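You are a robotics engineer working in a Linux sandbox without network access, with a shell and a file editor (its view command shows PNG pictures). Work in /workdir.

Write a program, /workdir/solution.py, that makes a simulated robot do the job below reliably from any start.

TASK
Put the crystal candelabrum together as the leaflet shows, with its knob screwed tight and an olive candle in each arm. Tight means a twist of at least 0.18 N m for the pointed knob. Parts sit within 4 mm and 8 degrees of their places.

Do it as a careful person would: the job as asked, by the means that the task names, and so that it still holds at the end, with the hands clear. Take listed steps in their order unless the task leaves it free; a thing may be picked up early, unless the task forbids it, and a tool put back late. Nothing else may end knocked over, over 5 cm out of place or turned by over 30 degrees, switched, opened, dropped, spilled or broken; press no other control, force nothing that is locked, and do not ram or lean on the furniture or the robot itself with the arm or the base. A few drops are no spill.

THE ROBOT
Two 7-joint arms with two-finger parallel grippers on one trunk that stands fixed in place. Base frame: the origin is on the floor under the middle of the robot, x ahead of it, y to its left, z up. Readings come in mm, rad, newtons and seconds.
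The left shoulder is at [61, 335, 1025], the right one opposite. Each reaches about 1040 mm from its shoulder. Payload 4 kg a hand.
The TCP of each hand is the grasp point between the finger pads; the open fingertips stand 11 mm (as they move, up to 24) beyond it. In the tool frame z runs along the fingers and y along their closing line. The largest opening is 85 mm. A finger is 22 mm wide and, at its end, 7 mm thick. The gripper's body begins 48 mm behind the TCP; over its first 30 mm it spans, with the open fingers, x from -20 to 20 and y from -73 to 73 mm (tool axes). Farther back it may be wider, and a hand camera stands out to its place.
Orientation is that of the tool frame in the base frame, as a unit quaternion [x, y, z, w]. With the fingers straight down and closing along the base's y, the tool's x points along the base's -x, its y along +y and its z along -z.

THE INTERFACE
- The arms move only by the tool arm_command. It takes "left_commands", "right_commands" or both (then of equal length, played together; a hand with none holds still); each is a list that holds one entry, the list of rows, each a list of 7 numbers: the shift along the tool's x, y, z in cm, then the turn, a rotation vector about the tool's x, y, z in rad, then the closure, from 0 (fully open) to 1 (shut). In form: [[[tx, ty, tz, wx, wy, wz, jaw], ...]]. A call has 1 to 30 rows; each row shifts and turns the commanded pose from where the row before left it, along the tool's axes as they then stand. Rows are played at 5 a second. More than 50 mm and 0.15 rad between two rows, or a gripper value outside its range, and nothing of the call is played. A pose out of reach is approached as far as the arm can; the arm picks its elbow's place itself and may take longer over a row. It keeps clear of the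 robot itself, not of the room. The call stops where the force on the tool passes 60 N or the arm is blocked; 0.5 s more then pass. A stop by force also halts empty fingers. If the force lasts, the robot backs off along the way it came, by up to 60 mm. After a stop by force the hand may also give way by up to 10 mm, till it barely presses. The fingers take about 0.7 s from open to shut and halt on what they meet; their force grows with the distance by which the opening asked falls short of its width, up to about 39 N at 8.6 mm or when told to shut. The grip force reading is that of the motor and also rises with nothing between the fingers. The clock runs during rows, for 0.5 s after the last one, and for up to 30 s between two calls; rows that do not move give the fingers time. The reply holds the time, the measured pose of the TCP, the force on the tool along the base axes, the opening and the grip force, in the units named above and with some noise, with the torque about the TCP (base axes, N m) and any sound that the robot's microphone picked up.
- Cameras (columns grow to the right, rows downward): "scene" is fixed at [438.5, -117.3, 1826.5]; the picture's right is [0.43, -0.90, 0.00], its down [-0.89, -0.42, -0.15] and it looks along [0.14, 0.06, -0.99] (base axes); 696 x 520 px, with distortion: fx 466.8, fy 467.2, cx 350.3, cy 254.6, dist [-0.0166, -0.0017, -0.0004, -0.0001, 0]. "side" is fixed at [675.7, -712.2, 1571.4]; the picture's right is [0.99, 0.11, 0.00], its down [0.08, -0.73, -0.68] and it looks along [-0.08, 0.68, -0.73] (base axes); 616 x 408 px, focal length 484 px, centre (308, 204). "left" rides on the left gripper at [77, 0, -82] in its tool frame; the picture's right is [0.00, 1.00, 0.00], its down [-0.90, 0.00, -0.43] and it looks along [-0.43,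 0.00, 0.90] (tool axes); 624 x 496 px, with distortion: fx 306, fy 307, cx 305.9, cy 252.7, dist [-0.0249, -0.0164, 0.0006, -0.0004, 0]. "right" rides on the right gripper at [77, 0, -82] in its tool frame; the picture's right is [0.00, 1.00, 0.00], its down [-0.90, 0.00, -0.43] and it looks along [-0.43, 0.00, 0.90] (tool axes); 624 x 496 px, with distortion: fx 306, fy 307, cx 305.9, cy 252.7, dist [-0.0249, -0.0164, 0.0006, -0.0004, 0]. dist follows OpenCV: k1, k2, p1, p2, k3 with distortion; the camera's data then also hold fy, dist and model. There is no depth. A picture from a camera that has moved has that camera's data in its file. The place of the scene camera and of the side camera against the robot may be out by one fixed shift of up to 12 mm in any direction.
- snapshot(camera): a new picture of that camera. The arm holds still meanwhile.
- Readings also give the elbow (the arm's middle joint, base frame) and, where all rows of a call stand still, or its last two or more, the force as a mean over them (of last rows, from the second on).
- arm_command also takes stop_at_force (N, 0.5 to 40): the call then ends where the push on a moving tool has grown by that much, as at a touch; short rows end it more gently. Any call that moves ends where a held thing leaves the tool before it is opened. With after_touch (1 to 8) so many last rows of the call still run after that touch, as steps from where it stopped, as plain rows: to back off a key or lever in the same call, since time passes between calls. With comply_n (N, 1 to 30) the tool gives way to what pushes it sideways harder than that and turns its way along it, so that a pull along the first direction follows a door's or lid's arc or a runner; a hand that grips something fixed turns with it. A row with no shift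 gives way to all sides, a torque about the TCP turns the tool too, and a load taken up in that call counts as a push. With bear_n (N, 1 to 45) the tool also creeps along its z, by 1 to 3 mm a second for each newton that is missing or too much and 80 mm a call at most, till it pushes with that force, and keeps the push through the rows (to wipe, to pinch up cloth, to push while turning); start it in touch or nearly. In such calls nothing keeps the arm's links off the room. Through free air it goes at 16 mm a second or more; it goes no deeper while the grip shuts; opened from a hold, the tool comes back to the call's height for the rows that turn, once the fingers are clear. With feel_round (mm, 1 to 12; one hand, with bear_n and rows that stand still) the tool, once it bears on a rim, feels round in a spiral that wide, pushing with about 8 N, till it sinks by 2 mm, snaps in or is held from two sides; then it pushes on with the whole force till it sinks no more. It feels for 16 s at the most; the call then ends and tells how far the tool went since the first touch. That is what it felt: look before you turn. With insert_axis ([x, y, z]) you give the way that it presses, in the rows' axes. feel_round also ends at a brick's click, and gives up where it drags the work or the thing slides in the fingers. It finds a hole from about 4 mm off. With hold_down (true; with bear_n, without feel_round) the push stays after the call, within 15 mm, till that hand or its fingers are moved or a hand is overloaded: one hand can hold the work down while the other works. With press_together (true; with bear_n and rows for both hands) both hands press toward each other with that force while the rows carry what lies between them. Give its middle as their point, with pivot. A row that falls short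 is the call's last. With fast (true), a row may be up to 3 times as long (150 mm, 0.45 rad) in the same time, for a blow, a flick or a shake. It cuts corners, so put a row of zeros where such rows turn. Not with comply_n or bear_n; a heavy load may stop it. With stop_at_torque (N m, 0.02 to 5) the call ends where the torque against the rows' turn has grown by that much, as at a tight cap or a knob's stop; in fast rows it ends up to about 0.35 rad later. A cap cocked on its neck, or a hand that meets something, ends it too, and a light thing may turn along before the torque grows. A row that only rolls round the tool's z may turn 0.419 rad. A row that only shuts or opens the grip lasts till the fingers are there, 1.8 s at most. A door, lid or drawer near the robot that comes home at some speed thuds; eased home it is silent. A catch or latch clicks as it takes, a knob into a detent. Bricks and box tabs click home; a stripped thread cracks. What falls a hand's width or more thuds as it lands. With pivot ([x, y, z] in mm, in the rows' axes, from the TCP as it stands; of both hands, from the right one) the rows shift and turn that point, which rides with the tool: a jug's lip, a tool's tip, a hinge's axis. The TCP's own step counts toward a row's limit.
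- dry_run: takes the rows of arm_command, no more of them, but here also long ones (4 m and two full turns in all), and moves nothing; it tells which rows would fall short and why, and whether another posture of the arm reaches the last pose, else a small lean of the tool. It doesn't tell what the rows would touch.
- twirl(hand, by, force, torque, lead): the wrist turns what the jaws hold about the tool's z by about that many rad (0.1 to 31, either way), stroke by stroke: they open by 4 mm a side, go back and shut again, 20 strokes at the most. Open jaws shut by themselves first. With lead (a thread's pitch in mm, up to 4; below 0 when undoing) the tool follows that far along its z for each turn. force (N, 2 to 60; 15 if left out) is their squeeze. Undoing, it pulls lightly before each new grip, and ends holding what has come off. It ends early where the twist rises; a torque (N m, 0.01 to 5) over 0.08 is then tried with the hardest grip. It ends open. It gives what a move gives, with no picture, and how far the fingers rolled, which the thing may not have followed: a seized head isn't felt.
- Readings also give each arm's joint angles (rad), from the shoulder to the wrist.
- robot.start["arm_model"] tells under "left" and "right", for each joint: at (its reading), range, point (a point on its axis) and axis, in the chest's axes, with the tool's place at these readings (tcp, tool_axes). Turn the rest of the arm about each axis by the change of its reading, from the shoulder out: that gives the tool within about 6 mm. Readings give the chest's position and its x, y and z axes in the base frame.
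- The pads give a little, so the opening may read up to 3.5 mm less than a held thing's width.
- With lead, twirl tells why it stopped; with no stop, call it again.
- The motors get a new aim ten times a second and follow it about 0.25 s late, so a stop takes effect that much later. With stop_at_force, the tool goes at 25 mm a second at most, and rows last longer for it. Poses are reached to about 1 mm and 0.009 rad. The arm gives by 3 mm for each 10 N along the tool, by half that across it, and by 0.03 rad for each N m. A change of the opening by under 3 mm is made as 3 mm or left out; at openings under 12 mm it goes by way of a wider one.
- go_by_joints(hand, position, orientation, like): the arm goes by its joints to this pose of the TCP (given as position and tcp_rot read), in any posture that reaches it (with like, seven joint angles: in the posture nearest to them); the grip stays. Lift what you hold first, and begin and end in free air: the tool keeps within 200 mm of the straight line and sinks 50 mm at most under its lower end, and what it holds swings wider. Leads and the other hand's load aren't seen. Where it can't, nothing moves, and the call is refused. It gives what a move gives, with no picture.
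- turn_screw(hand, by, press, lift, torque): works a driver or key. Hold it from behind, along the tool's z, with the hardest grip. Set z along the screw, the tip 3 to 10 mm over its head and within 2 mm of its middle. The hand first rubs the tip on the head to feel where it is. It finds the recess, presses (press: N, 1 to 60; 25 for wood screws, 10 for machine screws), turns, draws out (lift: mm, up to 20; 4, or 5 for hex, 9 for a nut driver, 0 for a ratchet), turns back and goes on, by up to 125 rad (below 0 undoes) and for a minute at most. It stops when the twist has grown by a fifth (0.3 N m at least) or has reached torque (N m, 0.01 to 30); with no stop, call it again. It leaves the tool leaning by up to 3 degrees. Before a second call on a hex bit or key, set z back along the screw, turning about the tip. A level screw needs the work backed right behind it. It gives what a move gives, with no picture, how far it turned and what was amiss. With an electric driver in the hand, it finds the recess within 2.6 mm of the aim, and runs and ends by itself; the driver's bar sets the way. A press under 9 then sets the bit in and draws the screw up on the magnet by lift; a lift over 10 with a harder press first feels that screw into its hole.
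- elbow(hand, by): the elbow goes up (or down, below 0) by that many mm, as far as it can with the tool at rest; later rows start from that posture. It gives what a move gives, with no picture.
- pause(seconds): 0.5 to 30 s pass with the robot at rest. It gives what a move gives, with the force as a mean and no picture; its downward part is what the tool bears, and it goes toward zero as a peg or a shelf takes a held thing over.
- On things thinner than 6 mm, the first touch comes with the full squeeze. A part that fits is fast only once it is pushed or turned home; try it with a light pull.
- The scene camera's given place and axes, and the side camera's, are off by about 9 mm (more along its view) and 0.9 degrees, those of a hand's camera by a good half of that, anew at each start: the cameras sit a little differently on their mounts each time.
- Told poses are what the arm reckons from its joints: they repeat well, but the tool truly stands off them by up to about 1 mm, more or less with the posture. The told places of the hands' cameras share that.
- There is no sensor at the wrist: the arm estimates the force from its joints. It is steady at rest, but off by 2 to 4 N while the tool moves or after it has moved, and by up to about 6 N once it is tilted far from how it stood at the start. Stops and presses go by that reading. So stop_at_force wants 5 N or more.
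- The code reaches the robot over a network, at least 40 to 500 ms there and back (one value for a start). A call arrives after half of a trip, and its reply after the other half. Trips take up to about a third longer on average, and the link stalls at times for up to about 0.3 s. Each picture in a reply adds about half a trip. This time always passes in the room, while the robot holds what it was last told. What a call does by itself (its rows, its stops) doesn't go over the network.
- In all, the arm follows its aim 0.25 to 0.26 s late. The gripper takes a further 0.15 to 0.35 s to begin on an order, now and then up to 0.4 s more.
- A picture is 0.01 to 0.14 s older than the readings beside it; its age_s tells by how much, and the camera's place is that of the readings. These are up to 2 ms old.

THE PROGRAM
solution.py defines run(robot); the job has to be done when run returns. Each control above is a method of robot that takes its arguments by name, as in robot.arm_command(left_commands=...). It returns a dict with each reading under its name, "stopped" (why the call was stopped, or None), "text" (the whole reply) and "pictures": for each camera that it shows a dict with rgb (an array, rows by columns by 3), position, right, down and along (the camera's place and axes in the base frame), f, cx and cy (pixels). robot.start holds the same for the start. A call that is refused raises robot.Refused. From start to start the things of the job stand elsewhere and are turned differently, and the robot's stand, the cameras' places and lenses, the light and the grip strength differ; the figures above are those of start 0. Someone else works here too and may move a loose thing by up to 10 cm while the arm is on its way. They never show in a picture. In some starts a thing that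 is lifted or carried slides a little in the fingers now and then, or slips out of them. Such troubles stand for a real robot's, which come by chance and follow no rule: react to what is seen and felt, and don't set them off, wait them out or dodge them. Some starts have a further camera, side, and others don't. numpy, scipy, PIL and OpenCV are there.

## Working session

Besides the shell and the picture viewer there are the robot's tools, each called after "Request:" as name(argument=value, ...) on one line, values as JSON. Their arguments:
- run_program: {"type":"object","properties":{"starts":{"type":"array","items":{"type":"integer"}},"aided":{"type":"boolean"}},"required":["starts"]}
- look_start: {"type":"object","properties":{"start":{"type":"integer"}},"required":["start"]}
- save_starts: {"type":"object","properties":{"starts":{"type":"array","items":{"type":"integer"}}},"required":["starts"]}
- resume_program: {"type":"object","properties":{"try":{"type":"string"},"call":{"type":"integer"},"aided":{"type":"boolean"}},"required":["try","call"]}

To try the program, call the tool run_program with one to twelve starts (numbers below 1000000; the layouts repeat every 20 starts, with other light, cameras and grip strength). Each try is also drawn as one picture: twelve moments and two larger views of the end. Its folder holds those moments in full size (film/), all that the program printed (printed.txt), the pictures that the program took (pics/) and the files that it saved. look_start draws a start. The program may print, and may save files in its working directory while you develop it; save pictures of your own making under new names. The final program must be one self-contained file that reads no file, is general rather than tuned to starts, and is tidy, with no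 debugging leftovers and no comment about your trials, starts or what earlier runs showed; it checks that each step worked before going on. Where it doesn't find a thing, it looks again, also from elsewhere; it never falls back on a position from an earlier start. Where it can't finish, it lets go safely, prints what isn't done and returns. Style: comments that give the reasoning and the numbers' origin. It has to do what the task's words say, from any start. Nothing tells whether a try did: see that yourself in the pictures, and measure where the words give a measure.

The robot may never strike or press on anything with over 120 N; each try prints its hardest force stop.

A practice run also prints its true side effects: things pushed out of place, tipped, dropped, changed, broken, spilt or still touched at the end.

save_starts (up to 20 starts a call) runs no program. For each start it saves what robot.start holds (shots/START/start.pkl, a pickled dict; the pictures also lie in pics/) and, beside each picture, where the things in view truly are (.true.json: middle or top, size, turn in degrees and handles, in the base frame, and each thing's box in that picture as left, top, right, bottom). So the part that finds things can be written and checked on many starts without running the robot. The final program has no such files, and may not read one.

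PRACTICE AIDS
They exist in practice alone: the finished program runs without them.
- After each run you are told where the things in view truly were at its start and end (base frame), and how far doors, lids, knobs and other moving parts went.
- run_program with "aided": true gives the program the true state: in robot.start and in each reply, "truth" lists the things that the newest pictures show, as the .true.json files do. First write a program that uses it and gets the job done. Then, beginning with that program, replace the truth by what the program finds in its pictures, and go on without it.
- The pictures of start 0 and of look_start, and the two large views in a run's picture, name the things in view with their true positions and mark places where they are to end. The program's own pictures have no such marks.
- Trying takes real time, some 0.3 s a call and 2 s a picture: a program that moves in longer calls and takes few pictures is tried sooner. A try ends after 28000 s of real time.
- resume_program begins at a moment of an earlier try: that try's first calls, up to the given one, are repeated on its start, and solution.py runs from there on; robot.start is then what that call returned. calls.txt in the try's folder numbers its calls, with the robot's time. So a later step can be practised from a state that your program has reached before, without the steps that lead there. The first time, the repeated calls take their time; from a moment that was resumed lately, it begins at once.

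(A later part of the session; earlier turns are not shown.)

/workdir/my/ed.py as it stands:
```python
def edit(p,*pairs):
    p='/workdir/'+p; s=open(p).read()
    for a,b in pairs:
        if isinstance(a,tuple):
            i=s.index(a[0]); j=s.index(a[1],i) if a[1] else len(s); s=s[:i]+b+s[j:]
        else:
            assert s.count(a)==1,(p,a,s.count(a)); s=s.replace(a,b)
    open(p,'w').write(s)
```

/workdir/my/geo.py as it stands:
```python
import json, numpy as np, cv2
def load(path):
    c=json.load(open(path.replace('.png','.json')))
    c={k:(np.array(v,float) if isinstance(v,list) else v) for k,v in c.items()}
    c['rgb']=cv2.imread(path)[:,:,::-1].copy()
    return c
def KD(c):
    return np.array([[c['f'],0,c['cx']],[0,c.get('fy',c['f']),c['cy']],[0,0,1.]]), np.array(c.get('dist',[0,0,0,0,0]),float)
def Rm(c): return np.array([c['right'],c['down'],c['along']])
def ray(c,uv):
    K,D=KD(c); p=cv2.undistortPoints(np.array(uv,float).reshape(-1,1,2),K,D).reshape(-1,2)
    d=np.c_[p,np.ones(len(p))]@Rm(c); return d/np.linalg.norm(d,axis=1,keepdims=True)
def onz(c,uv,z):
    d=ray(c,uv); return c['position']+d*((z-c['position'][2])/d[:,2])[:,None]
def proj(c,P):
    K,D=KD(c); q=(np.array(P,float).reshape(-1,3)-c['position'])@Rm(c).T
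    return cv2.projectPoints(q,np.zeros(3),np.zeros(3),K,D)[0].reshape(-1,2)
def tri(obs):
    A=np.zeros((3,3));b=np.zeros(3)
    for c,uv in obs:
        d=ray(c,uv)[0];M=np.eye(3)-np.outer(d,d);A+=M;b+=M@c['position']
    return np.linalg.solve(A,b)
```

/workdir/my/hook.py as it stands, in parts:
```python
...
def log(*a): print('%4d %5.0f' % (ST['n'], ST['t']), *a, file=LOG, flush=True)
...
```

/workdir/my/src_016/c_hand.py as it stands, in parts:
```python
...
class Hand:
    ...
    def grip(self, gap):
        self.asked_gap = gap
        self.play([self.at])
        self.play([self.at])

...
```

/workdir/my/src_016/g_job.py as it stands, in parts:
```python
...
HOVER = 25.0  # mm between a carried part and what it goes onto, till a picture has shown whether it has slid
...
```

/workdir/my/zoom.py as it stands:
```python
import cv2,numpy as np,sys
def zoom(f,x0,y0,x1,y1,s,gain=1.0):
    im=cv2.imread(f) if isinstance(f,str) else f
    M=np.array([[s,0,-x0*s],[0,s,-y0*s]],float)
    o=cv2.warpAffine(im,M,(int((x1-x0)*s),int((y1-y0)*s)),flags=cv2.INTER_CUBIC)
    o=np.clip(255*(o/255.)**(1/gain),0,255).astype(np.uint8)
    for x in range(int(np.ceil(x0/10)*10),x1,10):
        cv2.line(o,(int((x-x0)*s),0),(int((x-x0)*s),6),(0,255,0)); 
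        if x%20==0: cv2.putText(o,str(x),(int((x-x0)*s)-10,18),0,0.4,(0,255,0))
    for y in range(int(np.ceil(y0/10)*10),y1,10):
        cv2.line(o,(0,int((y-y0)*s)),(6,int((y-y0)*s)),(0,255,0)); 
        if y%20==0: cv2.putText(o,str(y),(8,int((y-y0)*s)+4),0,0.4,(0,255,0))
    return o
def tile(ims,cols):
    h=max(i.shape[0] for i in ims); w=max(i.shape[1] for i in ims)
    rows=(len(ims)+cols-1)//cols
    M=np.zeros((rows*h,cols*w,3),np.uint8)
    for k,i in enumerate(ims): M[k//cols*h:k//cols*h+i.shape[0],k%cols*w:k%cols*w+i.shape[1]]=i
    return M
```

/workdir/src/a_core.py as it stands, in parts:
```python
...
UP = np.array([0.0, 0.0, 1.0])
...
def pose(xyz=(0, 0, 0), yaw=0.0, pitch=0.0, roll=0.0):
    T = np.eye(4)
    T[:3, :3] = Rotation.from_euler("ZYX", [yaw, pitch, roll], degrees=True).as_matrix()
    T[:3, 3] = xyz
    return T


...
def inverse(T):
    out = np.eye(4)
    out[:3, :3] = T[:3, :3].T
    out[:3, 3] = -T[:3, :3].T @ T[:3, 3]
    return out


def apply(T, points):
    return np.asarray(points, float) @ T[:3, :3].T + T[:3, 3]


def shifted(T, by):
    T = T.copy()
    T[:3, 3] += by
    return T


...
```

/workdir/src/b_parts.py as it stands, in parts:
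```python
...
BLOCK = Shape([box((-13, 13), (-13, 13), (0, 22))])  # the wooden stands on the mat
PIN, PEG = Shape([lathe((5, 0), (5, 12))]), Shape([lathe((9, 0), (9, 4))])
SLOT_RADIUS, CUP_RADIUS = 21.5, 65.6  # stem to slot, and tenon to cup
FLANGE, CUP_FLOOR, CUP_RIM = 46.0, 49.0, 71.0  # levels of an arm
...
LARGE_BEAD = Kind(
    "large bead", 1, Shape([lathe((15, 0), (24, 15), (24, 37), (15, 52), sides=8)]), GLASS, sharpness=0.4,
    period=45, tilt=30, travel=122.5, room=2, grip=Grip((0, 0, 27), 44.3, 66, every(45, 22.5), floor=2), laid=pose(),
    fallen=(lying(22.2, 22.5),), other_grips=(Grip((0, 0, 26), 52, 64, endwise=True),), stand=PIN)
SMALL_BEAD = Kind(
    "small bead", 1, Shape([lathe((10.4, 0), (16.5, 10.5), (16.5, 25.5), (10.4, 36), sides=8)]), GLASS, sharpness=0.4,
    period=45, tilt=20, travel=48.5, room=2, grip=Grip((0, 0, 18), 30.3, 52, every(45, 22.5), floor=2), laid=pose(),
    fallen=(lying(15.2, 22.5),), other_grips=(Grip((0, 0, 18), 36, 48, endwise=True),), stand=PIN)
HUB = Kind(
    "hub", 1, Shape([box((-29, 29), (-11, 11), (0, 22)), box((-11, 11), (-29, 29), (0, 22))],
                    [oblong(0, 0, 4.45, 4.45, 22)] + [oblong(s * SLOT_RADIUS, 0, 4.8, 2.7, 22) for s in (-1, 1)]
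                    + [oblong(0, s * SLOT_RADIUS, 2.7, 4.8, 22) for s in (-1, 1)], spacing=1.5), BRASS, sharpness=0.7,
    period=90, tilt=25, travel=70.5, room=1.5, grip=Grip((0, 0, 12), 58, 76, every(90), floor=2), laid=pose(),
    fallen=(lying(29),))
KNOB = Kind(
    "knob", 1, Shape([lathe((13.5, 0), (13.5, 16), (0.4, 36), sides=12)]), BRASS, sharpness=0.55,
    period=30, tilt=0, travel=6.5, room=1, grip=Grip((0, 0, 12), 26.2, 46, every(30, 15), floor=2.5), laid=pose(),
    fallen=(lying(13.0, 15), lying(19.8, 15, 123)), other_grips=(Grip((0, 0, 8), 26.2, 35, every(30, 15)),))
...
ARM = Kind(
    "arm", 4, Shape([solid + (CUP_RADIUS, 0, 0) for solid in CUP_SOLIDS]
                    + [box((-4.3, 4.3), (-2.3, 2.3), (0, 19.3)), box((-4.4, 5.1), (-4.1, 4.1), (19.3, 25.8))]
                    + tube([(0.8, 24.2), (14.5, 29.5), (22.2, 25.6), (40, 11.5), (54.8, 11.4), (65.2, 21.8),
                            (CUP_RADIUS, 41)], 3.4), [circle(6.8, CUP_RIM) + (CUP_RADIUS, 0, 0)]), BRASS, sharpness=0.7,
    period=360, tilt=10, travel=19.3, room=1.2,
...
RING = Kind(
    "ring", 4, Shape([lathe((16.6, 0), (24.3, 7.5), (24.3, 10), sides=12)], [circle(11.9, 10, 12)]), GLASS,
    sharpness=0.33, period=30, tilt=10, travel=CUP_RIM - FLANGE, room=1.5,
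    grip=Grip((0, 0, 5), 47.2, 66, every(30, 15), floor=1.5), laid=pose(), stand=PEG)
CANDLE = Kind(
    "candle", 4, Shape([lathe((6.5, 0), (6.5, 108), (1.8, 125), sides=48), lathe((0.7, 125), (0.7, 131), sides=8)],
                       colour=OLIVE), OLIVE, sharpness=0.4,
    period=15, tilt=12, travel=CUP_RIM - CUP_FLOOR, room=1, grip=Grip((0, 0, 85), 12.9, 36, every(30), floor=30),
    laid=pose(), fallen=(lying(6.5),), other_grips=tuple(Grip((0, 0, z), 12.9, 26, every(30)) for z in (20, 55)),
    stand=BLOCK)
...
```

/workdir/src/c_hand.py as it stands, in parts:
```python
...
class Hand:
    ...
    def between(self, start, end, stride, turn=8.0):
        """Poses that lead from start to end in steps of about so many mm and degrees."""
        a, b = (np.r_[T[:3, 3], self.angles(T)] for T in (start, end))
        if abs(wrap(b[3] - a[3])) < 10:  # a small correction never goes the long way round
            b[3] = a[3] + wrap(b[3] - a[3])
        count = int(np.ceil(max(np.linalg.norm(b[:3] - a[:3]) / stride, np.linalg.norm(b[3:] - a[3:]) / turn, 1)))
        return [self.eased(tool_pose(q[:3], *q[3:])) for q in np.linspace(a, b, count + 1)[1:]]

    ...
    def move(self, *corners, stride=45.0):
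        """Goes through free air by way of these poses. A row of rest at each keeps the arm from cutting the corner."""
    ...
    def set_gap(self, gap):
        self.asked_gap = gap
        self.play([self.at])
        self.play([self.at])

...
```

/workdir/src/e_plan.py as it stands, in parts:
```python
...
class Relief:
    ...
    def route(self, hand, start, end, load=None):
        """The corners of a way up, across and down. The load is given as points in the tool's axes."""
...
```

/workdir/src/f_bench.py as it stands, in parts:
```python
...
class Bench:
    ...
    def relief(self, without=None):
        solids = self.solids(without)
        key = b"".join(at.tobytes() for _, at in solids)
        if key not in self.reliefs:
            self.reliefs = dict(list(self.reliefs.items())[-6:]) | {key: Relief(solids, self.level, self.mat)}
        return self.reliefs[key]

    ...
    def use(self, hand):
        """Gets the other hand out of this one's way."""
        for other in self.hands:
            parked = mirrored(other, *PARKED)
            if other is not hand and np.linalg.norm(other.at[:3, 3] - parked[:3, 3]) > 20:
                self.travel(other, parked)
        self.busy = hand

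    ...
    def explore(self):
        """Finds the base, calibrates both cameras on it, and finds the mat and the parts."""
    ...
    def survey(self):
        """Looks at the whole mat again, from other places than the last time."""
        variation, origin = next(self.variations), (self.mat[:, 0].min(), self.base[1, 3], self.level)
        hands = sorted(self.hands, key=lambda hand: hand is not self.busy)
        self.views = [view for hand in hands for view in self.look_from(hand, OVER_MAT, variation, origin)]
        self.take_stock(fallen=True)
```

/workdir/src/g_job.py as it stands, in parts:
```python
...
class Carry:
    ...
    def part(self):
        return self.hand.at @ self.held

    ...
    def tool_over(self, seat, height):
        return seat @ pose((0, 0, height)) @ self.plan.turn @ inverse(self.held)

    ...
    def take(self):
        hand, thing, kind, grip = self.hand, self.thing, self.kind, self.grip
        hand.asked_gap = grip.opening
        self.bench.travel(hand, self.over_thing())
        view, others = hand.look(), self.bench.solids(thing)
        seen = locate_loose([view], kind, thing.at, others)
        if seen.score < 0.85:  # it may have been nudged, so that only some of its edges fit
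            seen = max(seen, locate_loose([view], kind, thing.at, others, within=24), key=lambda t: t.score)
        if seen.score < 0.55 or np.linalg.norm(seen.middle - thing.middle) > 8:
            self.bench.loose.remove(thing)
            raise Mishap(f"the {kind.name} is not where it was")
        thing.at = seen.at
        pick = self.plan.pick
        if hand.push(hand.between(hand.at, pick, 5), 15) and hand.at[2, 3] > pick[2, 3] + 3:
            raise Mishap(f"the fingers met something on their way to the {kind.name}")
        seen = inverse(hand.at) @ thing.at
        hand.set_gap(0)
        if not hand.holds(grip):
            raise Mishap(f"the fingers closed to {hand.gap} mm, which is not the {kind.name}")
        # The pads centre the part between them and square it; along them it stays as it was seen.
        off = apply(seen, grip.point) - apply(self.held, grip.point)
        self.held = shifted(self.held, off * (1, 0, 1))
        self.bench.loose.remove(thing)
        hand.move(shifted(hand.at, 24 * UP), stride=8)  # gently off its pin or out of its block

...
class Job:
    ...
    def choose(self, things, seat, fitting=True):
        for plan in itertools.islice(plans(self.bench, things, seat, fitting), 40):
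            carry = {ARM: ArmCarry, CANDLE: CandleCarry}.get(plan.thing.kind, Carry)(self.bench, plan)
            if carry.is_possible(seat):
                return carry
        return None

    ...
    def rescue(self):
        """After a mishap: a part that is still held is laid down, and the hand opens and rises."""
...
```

```bash
cd /workdir/my; python3 - <<'EOF'
from ed import edit
edit('src/g_job.py',
('''        seen = inverse(hand.at) @ thing.at
''','''        point = apply(inverse(hand.at) @ thing.at, grip.point)
'''),
('''        off = apply(seen, grip.point) - apply(self.held, grip.point)
        self.held = shifted(self.held, off * (1, 0, 1))
''','''        self.held = shifted(self.held, (point - apply(self.held, grip.point)) * (1, 0, 1))
'''))
EOF
cat > /workdir/my/exp2.py <<'EOF'


# ---- let many parts fall, then survey
def _run(robot):
    import os
    rng = np.random.default_rng(int(np.asarray(robot.start['pictures']['left']['rgb']).sum()) % 100000); log('cwd', os.getcwd())
    j = Job(robot); b = j.bench; b.explore(); B = b.base
    hub = B @ pose((0, 0, 88)); arm = lambda y: hub @ pose(yaw=y) @ pose((SLOT_RADIUS, 0, 2.7))
    seats = {LARGE_BEAD: lambda: B @ pose((0, 0, 36)), HUB: lambda: hub, SMALL_BEAD: lambda: B @ pose((0, 0, 110)), KNOB: lambda: B @ pose((0, 0, 152)),
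             ARM: lambda: arm(90 * rng.integers(4)), RING: lambda: arm(90 * rng.integers(4)) @ pose((CUP_RADIUS, 0, FLANGE)), CANDLE: lambda: arm(90 * rng.integers(4)) @ pose((CUP_RADIUS, 0, CUP_FLOOR))}
    for kind in (RING, RING, KNOB, SMALL_BEAD, LARGE_BEAD, ARM, ARM, CANDLE, CANDLE):
        try:
            seat = seats[kind](); c = j.carry = j.choose([t for t in b.loose if t.kind is kind], seat)
            if not c: continue
            c.take(); h = c.hand
            if rng.random() < 0.25:
                way = b.relief().route(h, h.at, c.tool_over(seat, kind.travel + HOVER), c.load); top = way[0] if len(way) > 1 else shifted(h.at, 100 * UP)
                mid = h.between(top, way[-2] if len(way) > 2 else way[-1], 10); h.move(top, mid[int(len(mid) * rng.uniform(0.1, 0.6))])
            else:
                h.move(shifted(h.at, rng.uniform(10, 90) * UP))
            log('DROP', kind.name, c.part[:3, 3]); h.set_gap(c.grip.opening); h.move(shifted(h.at, max(0, 1000 - h.at[2, 3]) * UP))
        except (Mishap, robot.Refused) as m:
            log('MISHAP', m); j.rescue()
    with open('state_%03d.pkl' % ST['n'], 'wb') as f:
        pickle.dump(dict(kind='', base=b.base, mat=b.mat, hands=[(h.told_mount, h.mount, h.offset) for h in b.hands], busy=b.hands.index(b.busy),
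            loose=[(x.kind.name, x.at) for x in b.loose], placed=[], stands=[('BLOCK' if S is BLOCK else 'PIN' if S is PIN else 'PEG', T) for S, T in b.stands]), f)
    b.survey(); b.survey(); b.use(None)
EOF
cd /workdir; my/build.sh dev my/exp2.py; timeout 200 python3 my/mock.py 2 2>&1 | tail; grep "DROP\|MISH" /tmp/mock2/log.txt
```

```text
1710 solution.py
!!! collision at [ 656.3 -136.1  775.8] with [ 575.  -135.   822.3]
!!! collision at [ 656.3 -136.1  775.8] with [ 575.  -135.   822.3]
!!! collision at [ 656.3 -136.1  775.8] with [ 575.  -135.   822.3]
!!! collision at [564.1 131.4 969.3] with [616.8 130.7 931.7]
!!! collision at [525.2  66.4 991.8] with [616.8 130.7 931.7]
!!! collision at [525.2  66.4 991.8] with [616.8 130.7 931.7]
!!! collision at [525.2  66.4 991.8] with [616.8 130.7 931.7]
  63    84 DROP ring [ 710.4 -218.2  836.2]
  74    99 DROP ring [ 792.4 -313.5  817.2]
  85   115 DROP knob [ 575.6 -133.3  824. ]
  96   131 DROP small bead [636.6 -80.4 931.3]
 107   146 DROP large bead [670.3 126.1 832.2]
 119   167 DROP arm [616.7 128.8 933.3]
 130   182 DROP arm [564.5 302.9 850.8]
 142   201 DROP candle [ 625.9 -308.7  847.8]
 153   217 DROP candle [ 560.6 -228.8  841.2]
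```

Request:
run_program(starts=[48,49,50,51,52,53])

```text
start 48: the program ran to its end; ended at 271 s after 183 calls; force stops 0; side effects: cb small was dropped, not set down; cb arm1 was dropped, not set down; cb large was dropped, not set down; cb arm0 was dropped, not set down; picture: runs/020_start48/film.png
truly, at the start (base frame, mm): large crystal bead middle [670.0, 125.0, 771.0], turned -90.0 degrees; small crystal bead middle [660.0, -135.0, 763.0], turned -90.0 degrees; slotted hub middle [575.0, 125.0, 756.0], turned -90.0 degrees; candle arm middle [751.0, 266.0, 781.0], turned -90.0 degrees; candle arm middle [689.0, 266.0, 781.0], turned -90.0 degrees; candle arm middle [627.0, 266.0, 781.0], turned -90.0 degrees; candle arm middle [565.0, 266.0, 781.0], turned -90.0 degrees; crystal drip ring middle [710.0, -220.0, 750.0], turned -90.0 degrees; crystal drip ring middle [710.0, -315.0, 750.0], turned -90.0 degrees; crystal drip ring middle [792.0, -220.0, 750.0], turned -90.0 degrees; crystal drip ring middle [792.0, -315.0, 750.0], turned -90.0 degrees; olive candle middle [560.0, -230.0, 807.0], turned -90.0 degrees; olive candle middle [560.0, -310.0, 807.0], turned -90.0 degrees; olive candle middle [625.0, -230.0, 807.0], turned -90.0 degrees; olive candle middle [625.0, -310.0, 807.0], turned -90.0 degrees; pointed knob middle [575.0, -135.0, 763.0], turned -90.0 degrees
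truly, at the end (base frame, mm): large crystal bead middle [751.0, 6.0, 767.0], turned -146.0 degrees; small crystal bead middle [650.0, -179.0, 760.0], turned -5.0 degrees; slotted hub middle [575.0, 125.0, 756.0], turned -90.0 degrees; candle arm middle [672.0, 95.0, 763.0], turned 89.0 degrees; candle arm middle [596.0, 150.0, 756.0], turned -5.0 degrees; candle arm middle [627.0, 266.0, 781.0], turned -90.0 degrees; candle arm middle [565.0, 266.0, 781.0], turned -90.0 degrees; crystal drip ring middle [711.0, -220.0, 750.0], turned -90.0 degrees; crystal drip ring middle [710.0, -315.0, 750.0], turned -90.0 degrees; crystal drip ring middle [792.0, -220.0, 750.0], turned -90.0 degrees; crystal drip ring middle [747.0, -180.0, 750.0], turned -100.0 degrees; olive candle middle [560.0, -230.0, 807.0], turned -90.0 degrees; olive candle middle [559.0, -309.0, 807.0], turned -77.0 degrees; olive candle middle [625.0, -230.0, 807.0], turned -90.0 degrees; olive candle middle [625.0, -310.0, 807.0], turned -82.0 degrees; pointed knob middle [575.0, -135.0, 763.0], turned -83.0 degrees

start 49: the program ran to its end; ended at 305 s after 183 calls; force stops 0; side effects: cb arm3 on the floor; picture: runs/020_start49/film.png
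truly, at the start (base frame, mm): large crystal bead middle [670.0, 125.0, 771.0], turned -90.0 degrees; small crystal bead middle [660.0, -135.0, 763.0], turned -90.0 degrees; slotted hub middle [575.0, 125.0, 756.0], turned -90.0 degrees; candle arm middle [751.0, 266.0, 781.0], turned -90.0 degrees; candle arm middle [689.0, 266.0, 781.0], turned -90.0 degrees; candle arm middle [627.0, 266.0, 781.0], turned -90.0 degrees; candle arm middle [565.0, 266.0, 781.0], turned -90.0 degrees; crystal drip ring middle [710.0, -220.0, 750.0], turned -90.0 degrees; crystal drip ring middle [710.0, -315.0, 750.0], turned -90.0 degrees; crystal drip ring middle [792.0, -220.0, 750.0], turned -90.0 degrees; crystal drip ring middle [792.0, -315.0, 750.0], turned -90.0 degrees; olive candle middle [560.0, -230.0, 807.0], turned -90.0 degrees; olive candle middle [560.0, -310.0, 807.0], turned -90.0 degrees; olive candle middle [625.0, -230.0, 807.0], turned -90.0 degrees; olive candle middle [625.0, -310.0, 807.0], turned -90.0 degrees; pointed knob middle [575.0, -135.0, 763.0], turned -90.0 degrees
truly, at the end (base frame, mm): large crystal bead middle [670.0, 125.0, 771.0], turned -90.0 degrees; small crystal bead middle [669.0, -111.0, 760.0], turned -29.0 degrees; slotted hub middle [575.0, 124.0, 756.0], turned -89.0 degrees; candle arm middle [751.0, 266.0, 781.0], turned -90.0 degrees; candle arm middle [643.0, 152.0, 756.0], turned 108.0 degrees; candle arm middle [627.0, 266.0, 781.0], turned -90.0 degrees; candle arm middle [261.0, 16.0, 16.0], turned 101.0 degrees; crystal drip ring middle [710.0, -220.0, 750.0], turned -100.0 degrees; crystal drip ring middle [710.0, -314.0, 750.0], turned -82.0 degrees; crystal drip ring middle [792.0, -220.0, 750.0], turned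 -90.0 degrees; crystal drip ring middle [792.0, -315.0, 750.0], turned -90.0 degrees; olive candle middle [560.0, -230.0, 807.0], turned -90.0 degrees; olive candle middle [637.0, -288.0, 752.0], turned -89.0 degrees; olive candle middle [628.0, -228.0, 808.0], turned -91.0 degrees; olive candle middle [625.0, -310.0, 807.0], turned -77.0 degrees; pointed knob middle [589.0, -81.0, 763.0], turned -64.0 degrees

start 50: the program ran to its end; ended at 267 s after 183 calls; force stops 0; side effects: cb candle1 on the floor; picture: runs/020_start50/film.png
truly, at the start (base frame, mm): large crystal bead middle [670.0, 125.0, 771.0], turned -90.0 degrees; small crystal bead middle [660.0, -135.0, 763.0], turned -90.0 degrees; slotted hub middle [575.0, 125.0, 756.0], turned -90.0 degrees; candle arm middle [751.0, 266.0, 781.0], turned -90.0 degrees; candle arm middle [689.0, 266.0, 781.0], turned -90.0 degrees; candle arm middle [627.0, 266.0, 781.0], turned -90.0 degrees; candle arm middle [565.0, 266.0, 781.0], turned -90.0 degrees; crystal drip ring middle [710.0, -220.0, 750.0], turned -90.0 degrees; crystal drip ring middle [710.0, -315.0, 750.0], turned -90.0 degrees; crystal drip ring middle [792.0, -220.0, 750.0], turned -90.0 degrees; crystal drip ring middle [792.0, -315.0, 750.0], turned -90.0 degrees; olive candle middle [560.0, -230.0, 807.0], turned -90.0 degrees; olive candle middle [560.0, -310.0, 807.0], turned -90.0 degrees; olive candle middle [625.0, -230.0, 807.0], turned -90.0 degrees; olive candle middle [625.0, -310.0, 807.0], turned -90.0 degrees; pointed knob middle [575.0, -135.0, 763.0], turned -90.0 degrees
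truly, at the end (base frame, mm): large crystal bead middle [614.0, 91.0, 769.0], turned -118.0 degrees; small crystal bead middle [660.0, -134.0, 763.0], turned -93.0 degrees; slotted hub middle [574.0, 126.0, 756.0], turned -90.0 degrees; candle arm middle [751.0, 266.0, 781.0], turned -90.0 degrees; candle arm middle [690.0, 266.0, 781.0], turned -89.0 degrees; candle arm middle [662.0, 221.0, 785.0], turned 143.0 degrees; candle arm middle [602.0, 134.0, 766.0], turned 48.0 degrees; crystal drip ring middle [710.0, -220.0, 750.0], turned -95.0 degrees; crystal drip ring middle [684.0, -273.0, 750.0], turned -80.0 degrees; crystal drip ring middle [792.0, -220.0, 750.0], turned -90.0 degrees; crystal drip ring middle [792.0, -315.0, 750.0], turned -90.0 degrees; olive candle middle [560.0, -230.0, 807.0], turned -90.0 degrees; olive candle middle [221.0, -162.0, 12.0], turned 6.0 degrees; olive candle middle [625.0, -230.0, 807.0], turned -90.0 degrees; olive candle middle [615.0, -203.0, 807.0], turned -66.0 degrees; pointed knob middle [576.0, -135.0, 763.0], turned -98.0 degrees

start 51: the program ran to its end; ended at 339 s after 207 calls; force stops 0; side effects: none; picture: runs/020_start51/film.png
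truly, at the start (base frame, mm): large crystal bead middle [670.0, 125.0, 771.0], turned -90.0 degrees; small crystal bead middle [660.0, -135.0, 763.0], turned -90.0 degrees; slotted hub middle [575.0, 125.0, 756.0], turned -90.0 degrees; candle arm middle [751.0, 266.0, 781.0], turned -90.0 degrees; candle arm middle [689.0, 266.0, 781.0], turned -90.0 degrees; candle arm middle [627.0, 266.0, 781.0], turned -90.0 degrees; candle arm middle [565.0, 266.0, 781.0], turned -90.0 degrees; crystal drip ring middle [710.0, -220.0, 750.0], turned -90.0 degrees; crystal drip ring middle [710.0, -315.0, 750.0], turned -90.0 degrees; crystal drip ring middle [792.0, -220.0, 750.0], turned -90.0 degrees; crystal drip ring middle [792.0, -315.0, 750.0], turned -90.0 degrees; olive candle middle [560.0, -230.0, 807.0], turned -90.0 degrees; olive candle middle [560.0, -310.0, 807.0], turned -90.0 degrees; olive candle middle [625.0, -230.0, 807.0], turned -90.0 degrees; olive candle middle [625.0, -310.0, 807.0], turned -90.0 degrees; pointed knob middle [575.0, -135.0, 763.0], turned -90.0 degrees
truly, at the end (base frame, mm): large crystal bead middle [670.0, 125.0, 771.0], turned -92.0 degrees; small crystal bead middle [659.0, -136.0, 763.0], turned -89.0 degrees; slotted hub middle [575.0, 125.0, 756.0], turned -90.0 degrees; candle arm middle [751.0, 266.0, 781.0], turned -90.0 degrees; candle arm middle [725.0, 260.0, 767.0], turned -136.0 degrees; candle arm middle [601.0, 263.0, 762.0], turned -52.0 degrees; candle arm middle [565.0, 266.0, 781.0], turned -90.0 degrees; crystal drip ring middle [674.0, -89.0, 750.0], turned -97.0 degrees; crystal drip ring middle [710.0, -315.0, 750.0], turned -90.0 degrees; crystal drip ring middle [792.0, -220.0, 750.0], turned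 -90.0 degrees; crystal drip ring middle [792.0, -315.0, 750.0], turned -90.0 degrees; olive candle middle [584.0, -191.0, 807.0], turned -70.0 degrees; olive candle middle [560.0, -310.0, 807.0], turned -90.0 degrees; olive candle middle [625.0, -231.0, 807.0], turned -76.0 degrees; olive candle middle [625.0, -310.0, 807.0], turned -90.0 degrees; pointed knob middle [576.0, -135.0, 763.0], turned -81.0 degrees

start 52: the program ran to its end; ended at 288 s after 183 calls; force stops 0; side effects: cb arm3 on the floor; picture: runs/020_start52/film.png
truly, at the start (base frame, mm): large crystal bead middle [670.0, 125.0, 771.0], turned -90.0 degrees; small crystal bead middle [660.0, -135.0, 763.0], turned -90.0 degrees; slotted hub middle [575.0, 125.0, 756.0], turned -90.0 degrees; candle arm middle [751.0, 266.0, 781.0], turned -90.0 degrees; candle arm middle [689.0, 266.0, 781.0], turned -90.0 degrees; candle arm middle [627.0, 266.0, 781.0], turned -90.0 degrees; candle arm middle [565.0, 266.0, 781.0], turned -90.0 degrees; crystal drip ring middle [710.0, -220.0, 750.0], turned -90.0 degrees; crystal drip ring middle [710.0, -315.0, 750.0], turned -90.0 degrees; crystal drip ring middle [792.0, -220.0, 750.0], turned -90.0 degrees; crystal drip ring middle [792.0, -315.0, 750.0], turned -90.0 degrees; olive candle middle [560.0, -230.0, 807.0], turned -90.0 degrees; olive candle middle [560.0, -310.0, 807.0], turned -90.0 degrees; olive candle middle [625.0, -230.0, 807.0], turned -90.0 degrees; olive candle middle [625.0, -310.0, 807.0], turned -90.0 degrees; pointed knob middle [575.0, -135.0, 763.0], turned -90.0 degrees
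truly, at the end (base frame, mm): large crystal bead middle [669.0, 125.0, 771.0], turned -87.0 degrees; small crystal bead middle [614.0, -131.0, 760.0], turned -138.0 degrees; slotted hub middle [575.0, 125.0, 756.0], turned -90.0 degrees; candle arm middle [751.0, 266.0, 781.0], turned -90.0 degrees; candle arm middle [760.0, 201.0, 756.0], turned 130.0 degrees; candle arm middle [627.0, 266.0, 781.0], turned -90.0 degrees; candle arm middle [493.0, 68.0, 16.0], turned 112.0 degrees; crystal drip ring middle [633.0, -77.0, 762.0], turned 70.0 degrees; crystal drip ring middle [711.0, -315.0, 750.0], turned -78.0 degrees; crystal drip ring middle [792.0, -220.0, 750.0], turned -90.0 degrees; crystal drip ring middle [792.0, -315.0, 750.0], turned -90.0 degrees; olive candle middle [560.0, -230.0, 807.0], turned -90.0 degrees; olive candle middle [584.0, -117.0, 807.0], turned -57.0 degrees; olive candle middle [625.0, -230.0, 807.0], turned -90.0 degrees; olive candle middle [625.0, -309.0, 807.0], turned -79.0 degrees; pointed knob middle [565.0, -136.0, 763.0], turned -93.0 degrees

start 53: the program ran to its end; ended at 291 s after 183 calls; force stops 0; side effects: none; picture: runs/020_start53/film.png
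truly, at the start (base frame, mm): large crystal bead middle [670.0, 125.0, 771.0], turned -90.0 degrees; small crystal bead middle [660.0, -135.0, 763.0], turned -90.0 degrees; slotted hub middle [575.0, 125.0, 756.0], turned -90.0 degrees; candle arm middle [751.0, 266.0, 781.0], turned -90.0 degrees; candle arm middle [689.0, 266.0, 781.0], turned -90.0 degrees; candle arm middle [627.0, 266.0, 781.0], turned -90.0 degrees; candle arm middle [565.0, 266.0, 781.0], turned -90.0 degrees; crystal drip ring middle [710.0, -220.0, 750.0], turned -90.0 degrees; crystal drip ring middle [710.0, -315.0, 750.0], turned -90.0 degrees; crystal drip ring middle [792.0, -220.0, 750.0], turned -90.0 degrees; crystal drip ring middle [792.0, -315.0, 750.0], turned -90.0 degrees; olive candle middle [560.0, -230.0, 807.0], turned -90.0 degrees; olive candle middle [560.0, -310.0, 807.0], turned -90.0 degrees; olive candle middle [625.0, -230.0, 807.0], turned -90.0 degrees; olive candle middle [625.0, -310.0, 807.0], turned -90.0 degrees; pointed knob middle [575.0, -135.0, 763.0], turned -90.0 degrees
truly, at the end (base frame, mm): large crystal bead middle [670.0, 126.0, 771.0], turned -89.0 degrees; small crystal bead middle [660.0, -135.0, 763.0], turned -89.0 degrees; slotted hub middle [575.0, 125.0, 756.0], turned -90.0 degrees; candle arm middle [751.0, 266.0, 781.0], turned -90.0 degrees; candle arm middle [689.0, 266.0, 781.0], turned -90.0 degrees; candle arm middle [555.0, 210.0, 755.0], turned 22.0 degrees; candle arm middle [522.0, 262.0, 752.0], turned -44.0 degrees; crystal drip ring middle [743.0, -146.0, 750.0], turned 92.0 degrees; crystal drip ring middle [710.0, -315.0, 750.0], turned -90.0 degrees; crystal drip ring middle [792.0, -220.0, 750.0], turned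 -90.0 degrees; crystal drip ring middle [792.0, -315.0, 750.0], turned -90.0 degrees; olive candle middle [560.0, -231.0, 807.0], turned -80.0 degrees; olive candle middle [560.0, -310.0, 807.0], turned -81.0 degrees; olive candle middle [625.0, -230.0, 807.0], turned -90.0 degrees; olive candle middle [625.0, -310.0, 807.0], turned -90.0 degrees; pointed knob middle [579.0, -118.0, 763.0], turned -82.0 degrees
```

```bash
cd /workdir; for s in 48 49 50 51 52 53; do echo == $s; grep "DROP\|MISH\|cwd\|NO PLAN" runs/020_start$s/log.txt | cut -c1-100; grep -A1 stock runs/020_start$s/log.txt | tail -4 | cut -c1-900; done; ls runs/020_start48/film | head -20; cat my/rv.py my/st.py
```

```text
== 48
   0     0 cwd /workdir/runs/020_start48
  39    72 DROP ring [ 711.  -221.3  811.7]
  50    88 DROP ring [ 748.3 -181.   878.8]
  61   104 DROP knob [ 574.3 -136.   841.1]
  72   119 DROP small bead [632.5 -73.7 929.2]
  83   135 DROP large bead [648.3  78.7 929.3]
  95   154 DROP arm [724.7 250.4 931.8]
 106   172 DROP arm [708.2 131.7 930.7]
 118   189 DROP candle [ 558.5 -310.2  798. ]
 129   204 DROP candle [ 623.8 -310.7  819.1]
 157   230 stock 8.2s base [605.7 -10.2 744.3] -0.08 off [-0.  -0.3 -0.3] mat [ 525.7 -365.2] [865.7 344.8] missing {'large bead': 1, 'arm': 1}
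 157   230       candle [ 560. -230.  803.]  s1.17; candle [ 625. -231.  803.]  s1.08; arm [566. 252. 785.]  s1.09; arm [628. 252. 785.]  s1.06; ring [ 710. -317.  750.]  s1.14; hub [576. 125. 756.]  s1.03; ring [ 793. -221.  750.]  s1.13; candle [ 559. -310.  803.]  s1.02; candle [ 623. -310.  803.]  s0.88; ring [ 711. -221.  750.]  s1.42; knob [ 575. -136.  756.]  s1.33; ring [ 748. -181.  750.]  s1.03; small bead [ 650. -177.  763.]  s0.71; arm [610. 142. 758.] LYING s0.65
 182   260 stock 7.0s base [605.7 -10.2 744.3] -0.08 off [-0.  -0.3 -0.3] mat [ 525.7 -365.2] [865.7 344.8] missing {'arm': 1}
 182   260       candle [ 561. -231.  803.]  s1.13; candle [ 626. -231.  803.]  s1.05; arm [566. 252. 785.]  s1.03; arm [629. 252. 785.]  s1.00; ring [ 711. -316.  750.]  s1.22; hub [576. 125. 756.]  s0.98; ring [ 793. -221.  750.]  s0.99; candle [ 560. -310.  803.]  s1.09; candle [ 625. -310.  803.]  s1.03; ring [ 712. -221.  750.]  s0.98; knob [ 576. -135.  756.]  s1.00; ring [ 749. -181.  750.]  s0.79; arm [611. 143. 758.] LYING s0.88; small bead [ 651. -179.  760.] LYING s0.93; large bead [750.  -0. 769.] LYING s0.45
== 49
   0     0 cwd /workdir/runs/020_start49
  39    80 DROP ring [ 709.  -316.3  824.2]
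  50    97 DROP ring [ 711.2 -221.9  826.1]
  61   116 DROP knob [587.8 -83.1 929. ]
  72   133 DROP small bead [ 659.5 -136.5  848. ]
  83   151 DROP large bead [668.5 123.2 831. ]
  95   172 DROP arm [688.2 306.2 845.9]
 106   189 DROP arm [578.2 239.8 932.4]
 118   211 DROP candle [ 575.8 -234.7  912.7]
 129   228 DROP candle [ 624.9 -310.4  791.5]
 157   258 stock 8.1s base [604.8  -9.9 744.4] -0.0 off [-0.3 -1.   0.6] mat [ 524.8 -364.9] [864.8 345.1] missing {'arm': 1}
 157   258       candle [ 560. -231.  803.]  s0.87; candle [ 628. -229.  802.]  s1.02; arm [627. 252. 786.]  s1.05; hub [575. 125. 756.]  s1.01; ring [ 793. -317.  750.]  s1.05; ring [ 793. -220.  750.]  s1.06; arm [751. 252. 786.]  s1.00; candle [ 625. -311.  803.]  s0.75; candle [ 634. -289.  754.] LYING s2.07; ring [ 711. -222.  750.]  s1.17; ring [ 710. -314.  750.]  s1.14; knob [589. -82. 756.]  s1.10; arm [644. 167. 759.] LYING s0.88; large bead [670. 125. 770.]  s0.88; small bead [ 669. -112.  761.] LYING s0.74
 182   293 stock 7.2s base [604.8  -9.9 744.4] -0.0 off [-0.3 -1.   0.6] mat [ 524.8 -364.9] [864.8 345.1] missing {'arm': 1}
 182   293       candle [ 561. -231.  803.]  s0.89; candle [ 628. -229.  802.]  s1.13; arm [628. 252. 786.]  s1.01; hub [575. 125. 756.]  s0.98; ring [ 793. -317.  750.]  s1.08; ring [ 793. -220.  750.]  s0.96; arm [752. 252. 786.]  s0.99; candle [ 625. -311.  803.]  s1.01; candle [ 634. -289.  753.] LYING s1.44; ring [ 711. -220.  750.]  s1.03; ring [ 711. -314.  750.]  s1.13; knob [589. -81. 756.]  s1.01; arm [644. 167. 758.] LYING s0.88; large bead [670. 125. 770.]  s0.94; small bead [ 668. -110.  760.] LYING s0.73
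== 50
   0     0 cwd /workdir/runs/020_start50
  39    73 DROP ring [ 683.3 -274.5  908.2]
  50    87 DROP ring [ 710.7 -221.3  793.9]
  61   102 DROP knob [ 575.8 -136.9  789. ]
  72   117 DROP small bead [ 659.7 -136.1  840.1]
  83   134 DROP large bead [639.7  60.7 929.3]
  95   153 DROP arm [569.7 257.8 933.3]
 106   166 DROP arm [627.2 305.4 802.4]
 118   186 DROP candle [ 545.8 -203.8  914.4]
 129   201 DROP candle [ 614.6 -202.7  916.6]
 157   226 stock 8.3s base [604.9 -10.1 745.2] -0.08 off [-0.  -0.3  0.1] mat [ 524.9 -365.1] [864.9 344.9] missing {'arm': 2, 'candle': 1}
 157   226       candle [ 559. -230.  804.]  s0.97; candle [ 625. -231.  804.]  s1.06; arm [690. 252. 786.]  s0.79; arm [751. 252. 786.]  s0.99; hub [574. 126. 757.]  s0.78; ring [ 791. -221.  751.]  s1.29; ring [ 791. -317.  751.]  s1.11; candle [ 615. -203.  804.]  s1.05; ring [ 710. -221.  751.]  s1.55; small bead [ 660. -134.  764.]  s1.50; knob [ 575. -136.  757.]  s1.30; ring [ 684. -275.  751.]  s0.79; large bead [613.  90. 767.] LYING s0.72
 182   256 stock 6.5s base [604.9 -10.1 745.2] -0.08 off [-0.  -0.3  0.1] mat [ 524.9 -365.1] [864.9 344.9] missing {'arm': 2, 'candle': 1}
 182   256       candle [ 560. -230.  804.]  s0.86; candle [ 625. -231.  804.]  s1.42; arm [690. 252. 786.]  s0.76; arm [751. 252. 786.]  s0.99; hub [574. 126. 757.]  s0.77; ring [ 791. -221.  751.]  s1.13; ring [ 791. -317.  751.]  s1.03; candle [ 613. -204.  804.]  s1.32; ring [ 710. -221.  751.]  s1.08; small bead [ 659. -135.  764.]  s0.97; knob [ 575. -135.  757.]  s0.97; ring [ 684. -274.  751.]  s1.02; large bead [613.  91. 768.] LYING s0.82
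== 51
   0     0 cwd /workdir/runs/020_start51
  63   111 DROP ring [657.6 -71.  931.4]
  74   128 DROP ring [ 791.5 -315.9  826. ]
  85   147 DROP knob [ 574.2 -136.7  785.9]
  96   164 DROP small bead [ 659.2 -135.5  834.6]
 107   182 DROP large bead [669.9 123.6 809.6]
 119   204 DROP arm [688.8 306.4 807.2]
 130   221 DROP arm [625.8 306.4 848.4]
 142   243 DROP candle [ 583.9 -190.6  863.3]
 153   261 DROP candle [ 624.8 -229.7  795.3]
 181   295 stock 7.7s base [605.4  -9.4 744.6] -0.02 off [ 0.1 -0.9  0.3] mat [ 525.4 -364.4] [865.4 345.6] missing {}
 181   295       candle [ 625. -311.  803.]  s1.01; candle [ 560. -310.  803.]  s1.02; arm [566. 252. 786.]  s1.04; arm [753. 253. 786.]  s0.96; hub [575. 126. 756.]  s0.99; ring [ 793. -220.  750.]  s1.02; ring [ 711. -315.  750.]  s1.15; candle [ 585. -190.  803.]  s1.23; candle [ 625. -231.  803.]  s0.85; knob [ 577. -135.  756.]  s1.06; arm [607. 250. 762.] LYING s0.89; ring [ 793. -316.  750.]  s0.75; large bead [671. 126. 770.]  s0.72; small bead [ 657. -136.  761.] LYING s0.63; ring [675. -89. 750.]  s0.59; arm [723. 247. 758.] LYING s0.48
 206   331 stock 4.5s base [605.4  -9.4 744.6] -0.02 off [ 0.1 -0.9  0.3] mat [ 525.4 -364.4] [865.4 345.6] missing {}
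 206   331       candle [ 625. -311.  803.]  s1.20; candle [ 561. -311.  803.]  s1.52; arm [566. 253. 786.]  s1.00; arm [752. 253. 786.]  s0.96; hub [575. 126. 756.]  s1.02; ring [ 793. -221.  750.]  s1.05; ring [ 711. -316.  750.]  s1.12; candle [ 585. -190.  803.]  s1.47; candle [ 625. -231.  803.]  s1.14; knob [ 576. -135.  756.]  s1.01; arm [606. 250. 762.] LYING s0.97; ring [ 792. -316.  750.]  s1.13; large bead [670. 127. 770.]  s0.78; ring [675. -89. 750.]  s0.70; arm [721. 249. 758.] LYING s0.79; small bead [ 659. -137.  763.]  s0.77
== 52
   0     0 cwd /workdir/runs/020_start52
  39    74 DROP ring [ 710.6 -317.2  858.4]
  50    91 DROP ring [ 627.1 -128.6  863.7]
  61   107 DROP knob [ 574.2 -138.3  785.3]
  72   125 DROP small bead [632.5 -73.3 928.7]
  83   141 DROP large bead [670.4 124.  798.7]
  95   162 DROP arm [688.5 306.5 855. ]
 106   177 DROP arm [563.7 305.5 795.3]
 118   199 DROP candle [ 584.5 -116.2  929.4]
 129   216 DROP candle [ 624.8 -308.   831. ]
 157   244 stock 7.5s base [605.5 -10.3 744.7] -0.07 off [-0.3 -0.   0.4] mat [ 525.5 -370.3] [865.5 344.7] missing {'arm': 1, 'ring': 1}
 157   244       candle [ 560. -231.  803.]  s0.94; candle [ 625. -231.  803.]  s1.11; arm [628. 252. 786.]  s1.04; arm [752. 252. 786.]  s0.97; hub [575. 125. 756.]  s1.01; ring [ 793. -318.  750.]  s1.16; ring [ 793. -222.  750.]  s1.17; candle [ 585. -118.  803.]  s1.19; candle [ 625. -311.  803.]  s1.05; knob [ 566. -137.  757.]  s1.23; ring [ 712. -317.  750.]  s1.14; large bead [669. 125. 770.]  s1.03; small bead [ 613. -132.  761.] LYING s0.77; arm [747. 208. 757.] LYING s0.66
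 182   277 stock 6.6s base [605.5 -10.3 744.7] -0.07 off [-0.3 -0.   0.4] mat [ 525.5 -370.3] [865.5 344.7] missing {'arm': 1, 'ring': 1}
 182   277       candle [ 560. -231.  803.]  s0.98; candle [ 625. -231.  803.]  s1.21; arm [628. 252. 786.]  s0.98; arm [752. 252. 786.]  s0.93; hub [575. 125. 756.]  s0.96; ring [ 793. -318.  750.]  s1.21; ring [ 793. -222.  750.]  s1.23; candle [ 585. -118.  803.]  s1.43; candle [ 625. -311.  803.]  s1.23; knob [ 565. -137.  757.]  s1.06; ring [ 712. -316.  750.]  s1.28; large bead [669. 125. 770.]  s0.93; small bead [ 614. -131.  760.] LYING s1.01; arm [748. 208. 758.] LYING s0.75
== 53
   0     0 cwd /workdir/runs/020_start53
  39    76 DROP ring [ 706.9 -192.1  885.8]
  50    92 DROP ring [ 709.4 -316.4  807. ]
  61   110 DROP knob [ 578.5 -119.9  930.4]
  72   126 DROP small bead [ 659.8 -137.   831.9]
  83   144 DROP large bead [670.5 122.7 820.5]
  95   164 DROP arm [626.1 305.9 826.3]
 106   180 DROP arm [563.2 305.9 855.1]
 118   200 DROP candle [ 560.5 -309.9  822.5]
 129   216 DROP candle [ 559.8 -231.3  841.6]
 157   246 stock 8.0s base [604.6 -10.4 745.1] 0.0 off [ 0.5 -0.5 -0.4] mat [ 524.6 -365.4] [864.6 344.6] missing {'arm': 1}
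 157   246       candle [ 625. -231.  804.]  s1.25; candle [ 625. -311.  803.]  s1.25; arm [689. 252. 786.]  s1.06; arm [752. 252. 786.]  s1.04; ring [ 792. -316.  750.]  s1.17; hub [575. 125. 757.]  s1.03; ring [ 792. -221.  750.]  s1.04; candle [ 559. -311.  803.]  s0.91; candle [ 560. -231.  804.]  s0.72; small bead [ 659. -136.  764.]  s1.47; knob [ 579. -119.  757.]  s1.36; ring [ 710. -317.  750.]  s1.25; large bead [669. 126. 770.]  s1.08; ring [ 743. -147.  750.]  s1.02; arm [569. 211. 759.] LYING s0.74
 182   280 stock 6.6s base [604.6 -10.4 745.1] 0.0 off [ 0.5 -0.5 -0.4] mat [ 524.6 -365.4] [864.6 344.6] missing {'arm': 1}
 182   280       candle [ 625. -231.  804.]  s1.40; candle [ 625. -311.  803.]  s1.28; arm [689. 252. 786.]  s1.05; arm [751. 252. 786.]  s1.04; ring [ 792. -316.  750.]  s1.09; hub [574. 125. 757.]  s1.02; ring [ 791. -221.  750.]  s1.01; candle [ 559. -311.  803.]  s1.05; candle [ 560. -231.  804.]  s1.17; small bead [ 659. -136.  764.]  s1.02; knob [ 579. -119.  757.]  s1.03; ring [ 709. -316.  750.]  s1.15; large bead [669. 125. 770.]  s1.02; ring [ 743. -147.  750.]  s0.81; arm [569. 211. 758.] LYING s0.79
00_0s.png
01_20s.png
02_39s.png
03_60s.png
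04_79s.png
05_95s.png
06_114s.png
07_136s.png
08_163s.png
09_196s.png
10_238s.png
11_271s.png
"""show sights of a run: rv.py scale run:n,n,n run:n ...   (raw above, overlay below)"""
from dev import *
s=float(sys.argv[1]); ims=[]
for a in sys.argv[2:]:
    run,ns=a.split(':'); R=records(run)
    for n in map(int,ns.split(',')):
        r=[r for r in R if r['n']==n][0]; v=view_of(r); it=[(SHAPES[k],T) for k,T in r['items']]
        big=[i for i in it if i[0] is not BASE] or it
        uv=np.vstack([v.project(apply(T,S.corners)) for S,T in big]) if it else np.array([[0,0],[624,496]])
        b=(*np.maximum(uv.min(0)-25,0),*np.minimum(uv.max(0)+25,[624,496]))
        ims.append(vcat([label(show(v,it,s=s,box_=b,dots=False),'%s %d %s'%(run[-2:],n,r['tag'])),show(v,it,s=s,box_=b)]))
cv2.imwrite('/tmp/v.png',hcat(ims))
"""a Bench from a saved state, without robot"""
from dev import *
def bench_of(run,n):
    s=pickle.load(open(f'/workdir/runs/{run}/state_{n:03d}.pkl','rb')); b=Bench.__new__(Bench); b.hands=[]
    for side,(told,mount,off) in zip(('right','left'),s['hands']):
        h=Hand.__new__(Hand); h.side=side; h.sign=1 if side=='left' else -1; h.shoulder=np.array([61,335*h.sign,1025.]); h.at=mirrored(h,*PARKED); h.winding=h.sign*100; b.hands.append(h)
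    b.busy=b.hands[s['busy']]; b.base=s['base']; b.mat=s['mat']; b.level=b.base[2,3]; b.reliefs={}
    b.loose=[Thing(KIND[k],T) for k,T in s['loose']]; b.placed=[Thing(KIND[k],T) for k,T in s['placed']]; b.stands=[(BLOCK,T) if not isinstance(T,tuple) else (globals()[T[0]],T[1]) for T in s['stands']]
    return b
```

```bash
cd /workdir; cat my/dev.py; python3 - <<'EOF'
import cv2,glob,numpy as np
ims=[]
for s in range(48,54):
    f=sorted(glob.glob(f'runs/020_start{s}/film/*.png'))[-1]; im=cv2.imread(f); print(im.shape); ims.append(im)
cv2.imwrite('/tmp/v.png',np.vstack([np.hstack(ims[:3]),np.hstack(ims[3:])]))
EOF
```

```text
import sys,glob,json,os,time,pickle; sys.path.insert(0,'/workdir/my')
for _f in sorted(glob.glob('/workdir/src/[a-z]_*.py')): exec(compile(open(_f).read(),_f,'exec'))
from geo import load
from zoom import tile
from rect import hcat,vcat
np.set_printoptions(suppress=True,precision=2,linewidth=200)
SHAPES={k.name:k.shape for k in KINDS}|{'base':BASE,'cup':CUP}; KIND={k.name:k for k in KINDS}
class FakeHand:
    def __init__(s,side,run=None):
        s.side=side; s.calibrated=False
        T=np.eye(4); a=np.radians(25.35); T[:3,:3]=np.array([[0,1,0],[-np.cos(a),0,-np.sin(a)],[-np.sin(a),0,np.cos(a)]]).T; T[:3,3]=[77,0,-82]
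        s.told_mount=T; s.mount=T.copy()
_View=View
def View(hand,pic,gap,tool=None):
    hand.gap=gap; hand.at=camera_pose(pic)@inverse(hand.told_mount); v=_View(hand,pic)
    if tool is not None: v.tool=tool.copy()
    return v
def pics(run,side): return sorted(glob.glob(f'/workdir/runs/{run}/pics/*_{side}.png'))
def records(run):
    """views of a run that had the logging hook, each with .rec"""
    R=pickle.load(open(f'/workdir/runs/{run}/rec.pkl','rb')); out=[]
    for side in ('left','right'):
        rs=[r for r in R if r['side']==side]; fs=pics(run,side)
        for r,f in zip(rs,fs[len(fs)-len(rs):]):
            r['file']=f
    return R
def view_of(r):
    H=FakeHand(r['side']); H.told_mount=r['told']; H.mount=r['mount']; H.calibrated=True
    v=View(H,load(r['file']),r['gap'],r['tool']); v.rec=r; return v
def show(view,items,s=3,pad=20,box_=None,gain=1.25,free=False,dots=True):
    """items: (shape, T in base[, behind, masked])"""
    U=[view.edges(it[0],inverse(view.camera)@it[1],*it[2:])[1] for it in items]; uv=np.vstack(U) if U else np.zeros((0,2))
    if box_ is None and not len(uv): box_=(0,0,624/s,496/s)
    x0,y0,x1,y1=box_ if box_ else (*np.maximum(uv.min(0)-pad,0),*np.minimum(uv.max(0)+pad,[624,496]))
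    im=(255*(np.clip(view.rgb,0,255)/255)**(1/gain))[:,:,::-1].astype(np.uint8).copy()
    if free: im[...,2]=np.where(view.free>0,im[...,2],np.minimum(im[...,2].astype(int)+50,255))
    o=cv2.warpAffine(im,np.array([[s,0,-x0*s],[0,s,-y0*s]],float),(max(10,int((x1-x0)*s)),max(10,int((y1-y0)*s))),flags=cv2.INTER_CUBIC)
    for k,u in enumerate(U if dots else []):
      for p in (u-[x0,y0])*s:
        if np.all(abs(p)<5000): cv2.circle(o,(int(round(p[0]*8)),int(round(p[1]*8))),7,((0,255,0),(255,0,255))[k%2],-1,cv2.LINE_AA,3)
    return o
def label(im,t): cv2.putText(im,t,(2,12),0,0.42,(0,255,255),1); return im
(400, 640, 3)
(400, 640, 3)
(400, 640, 3)
(400, 640, 3)
(400, 640, 3)
(400, 640, 3)
```

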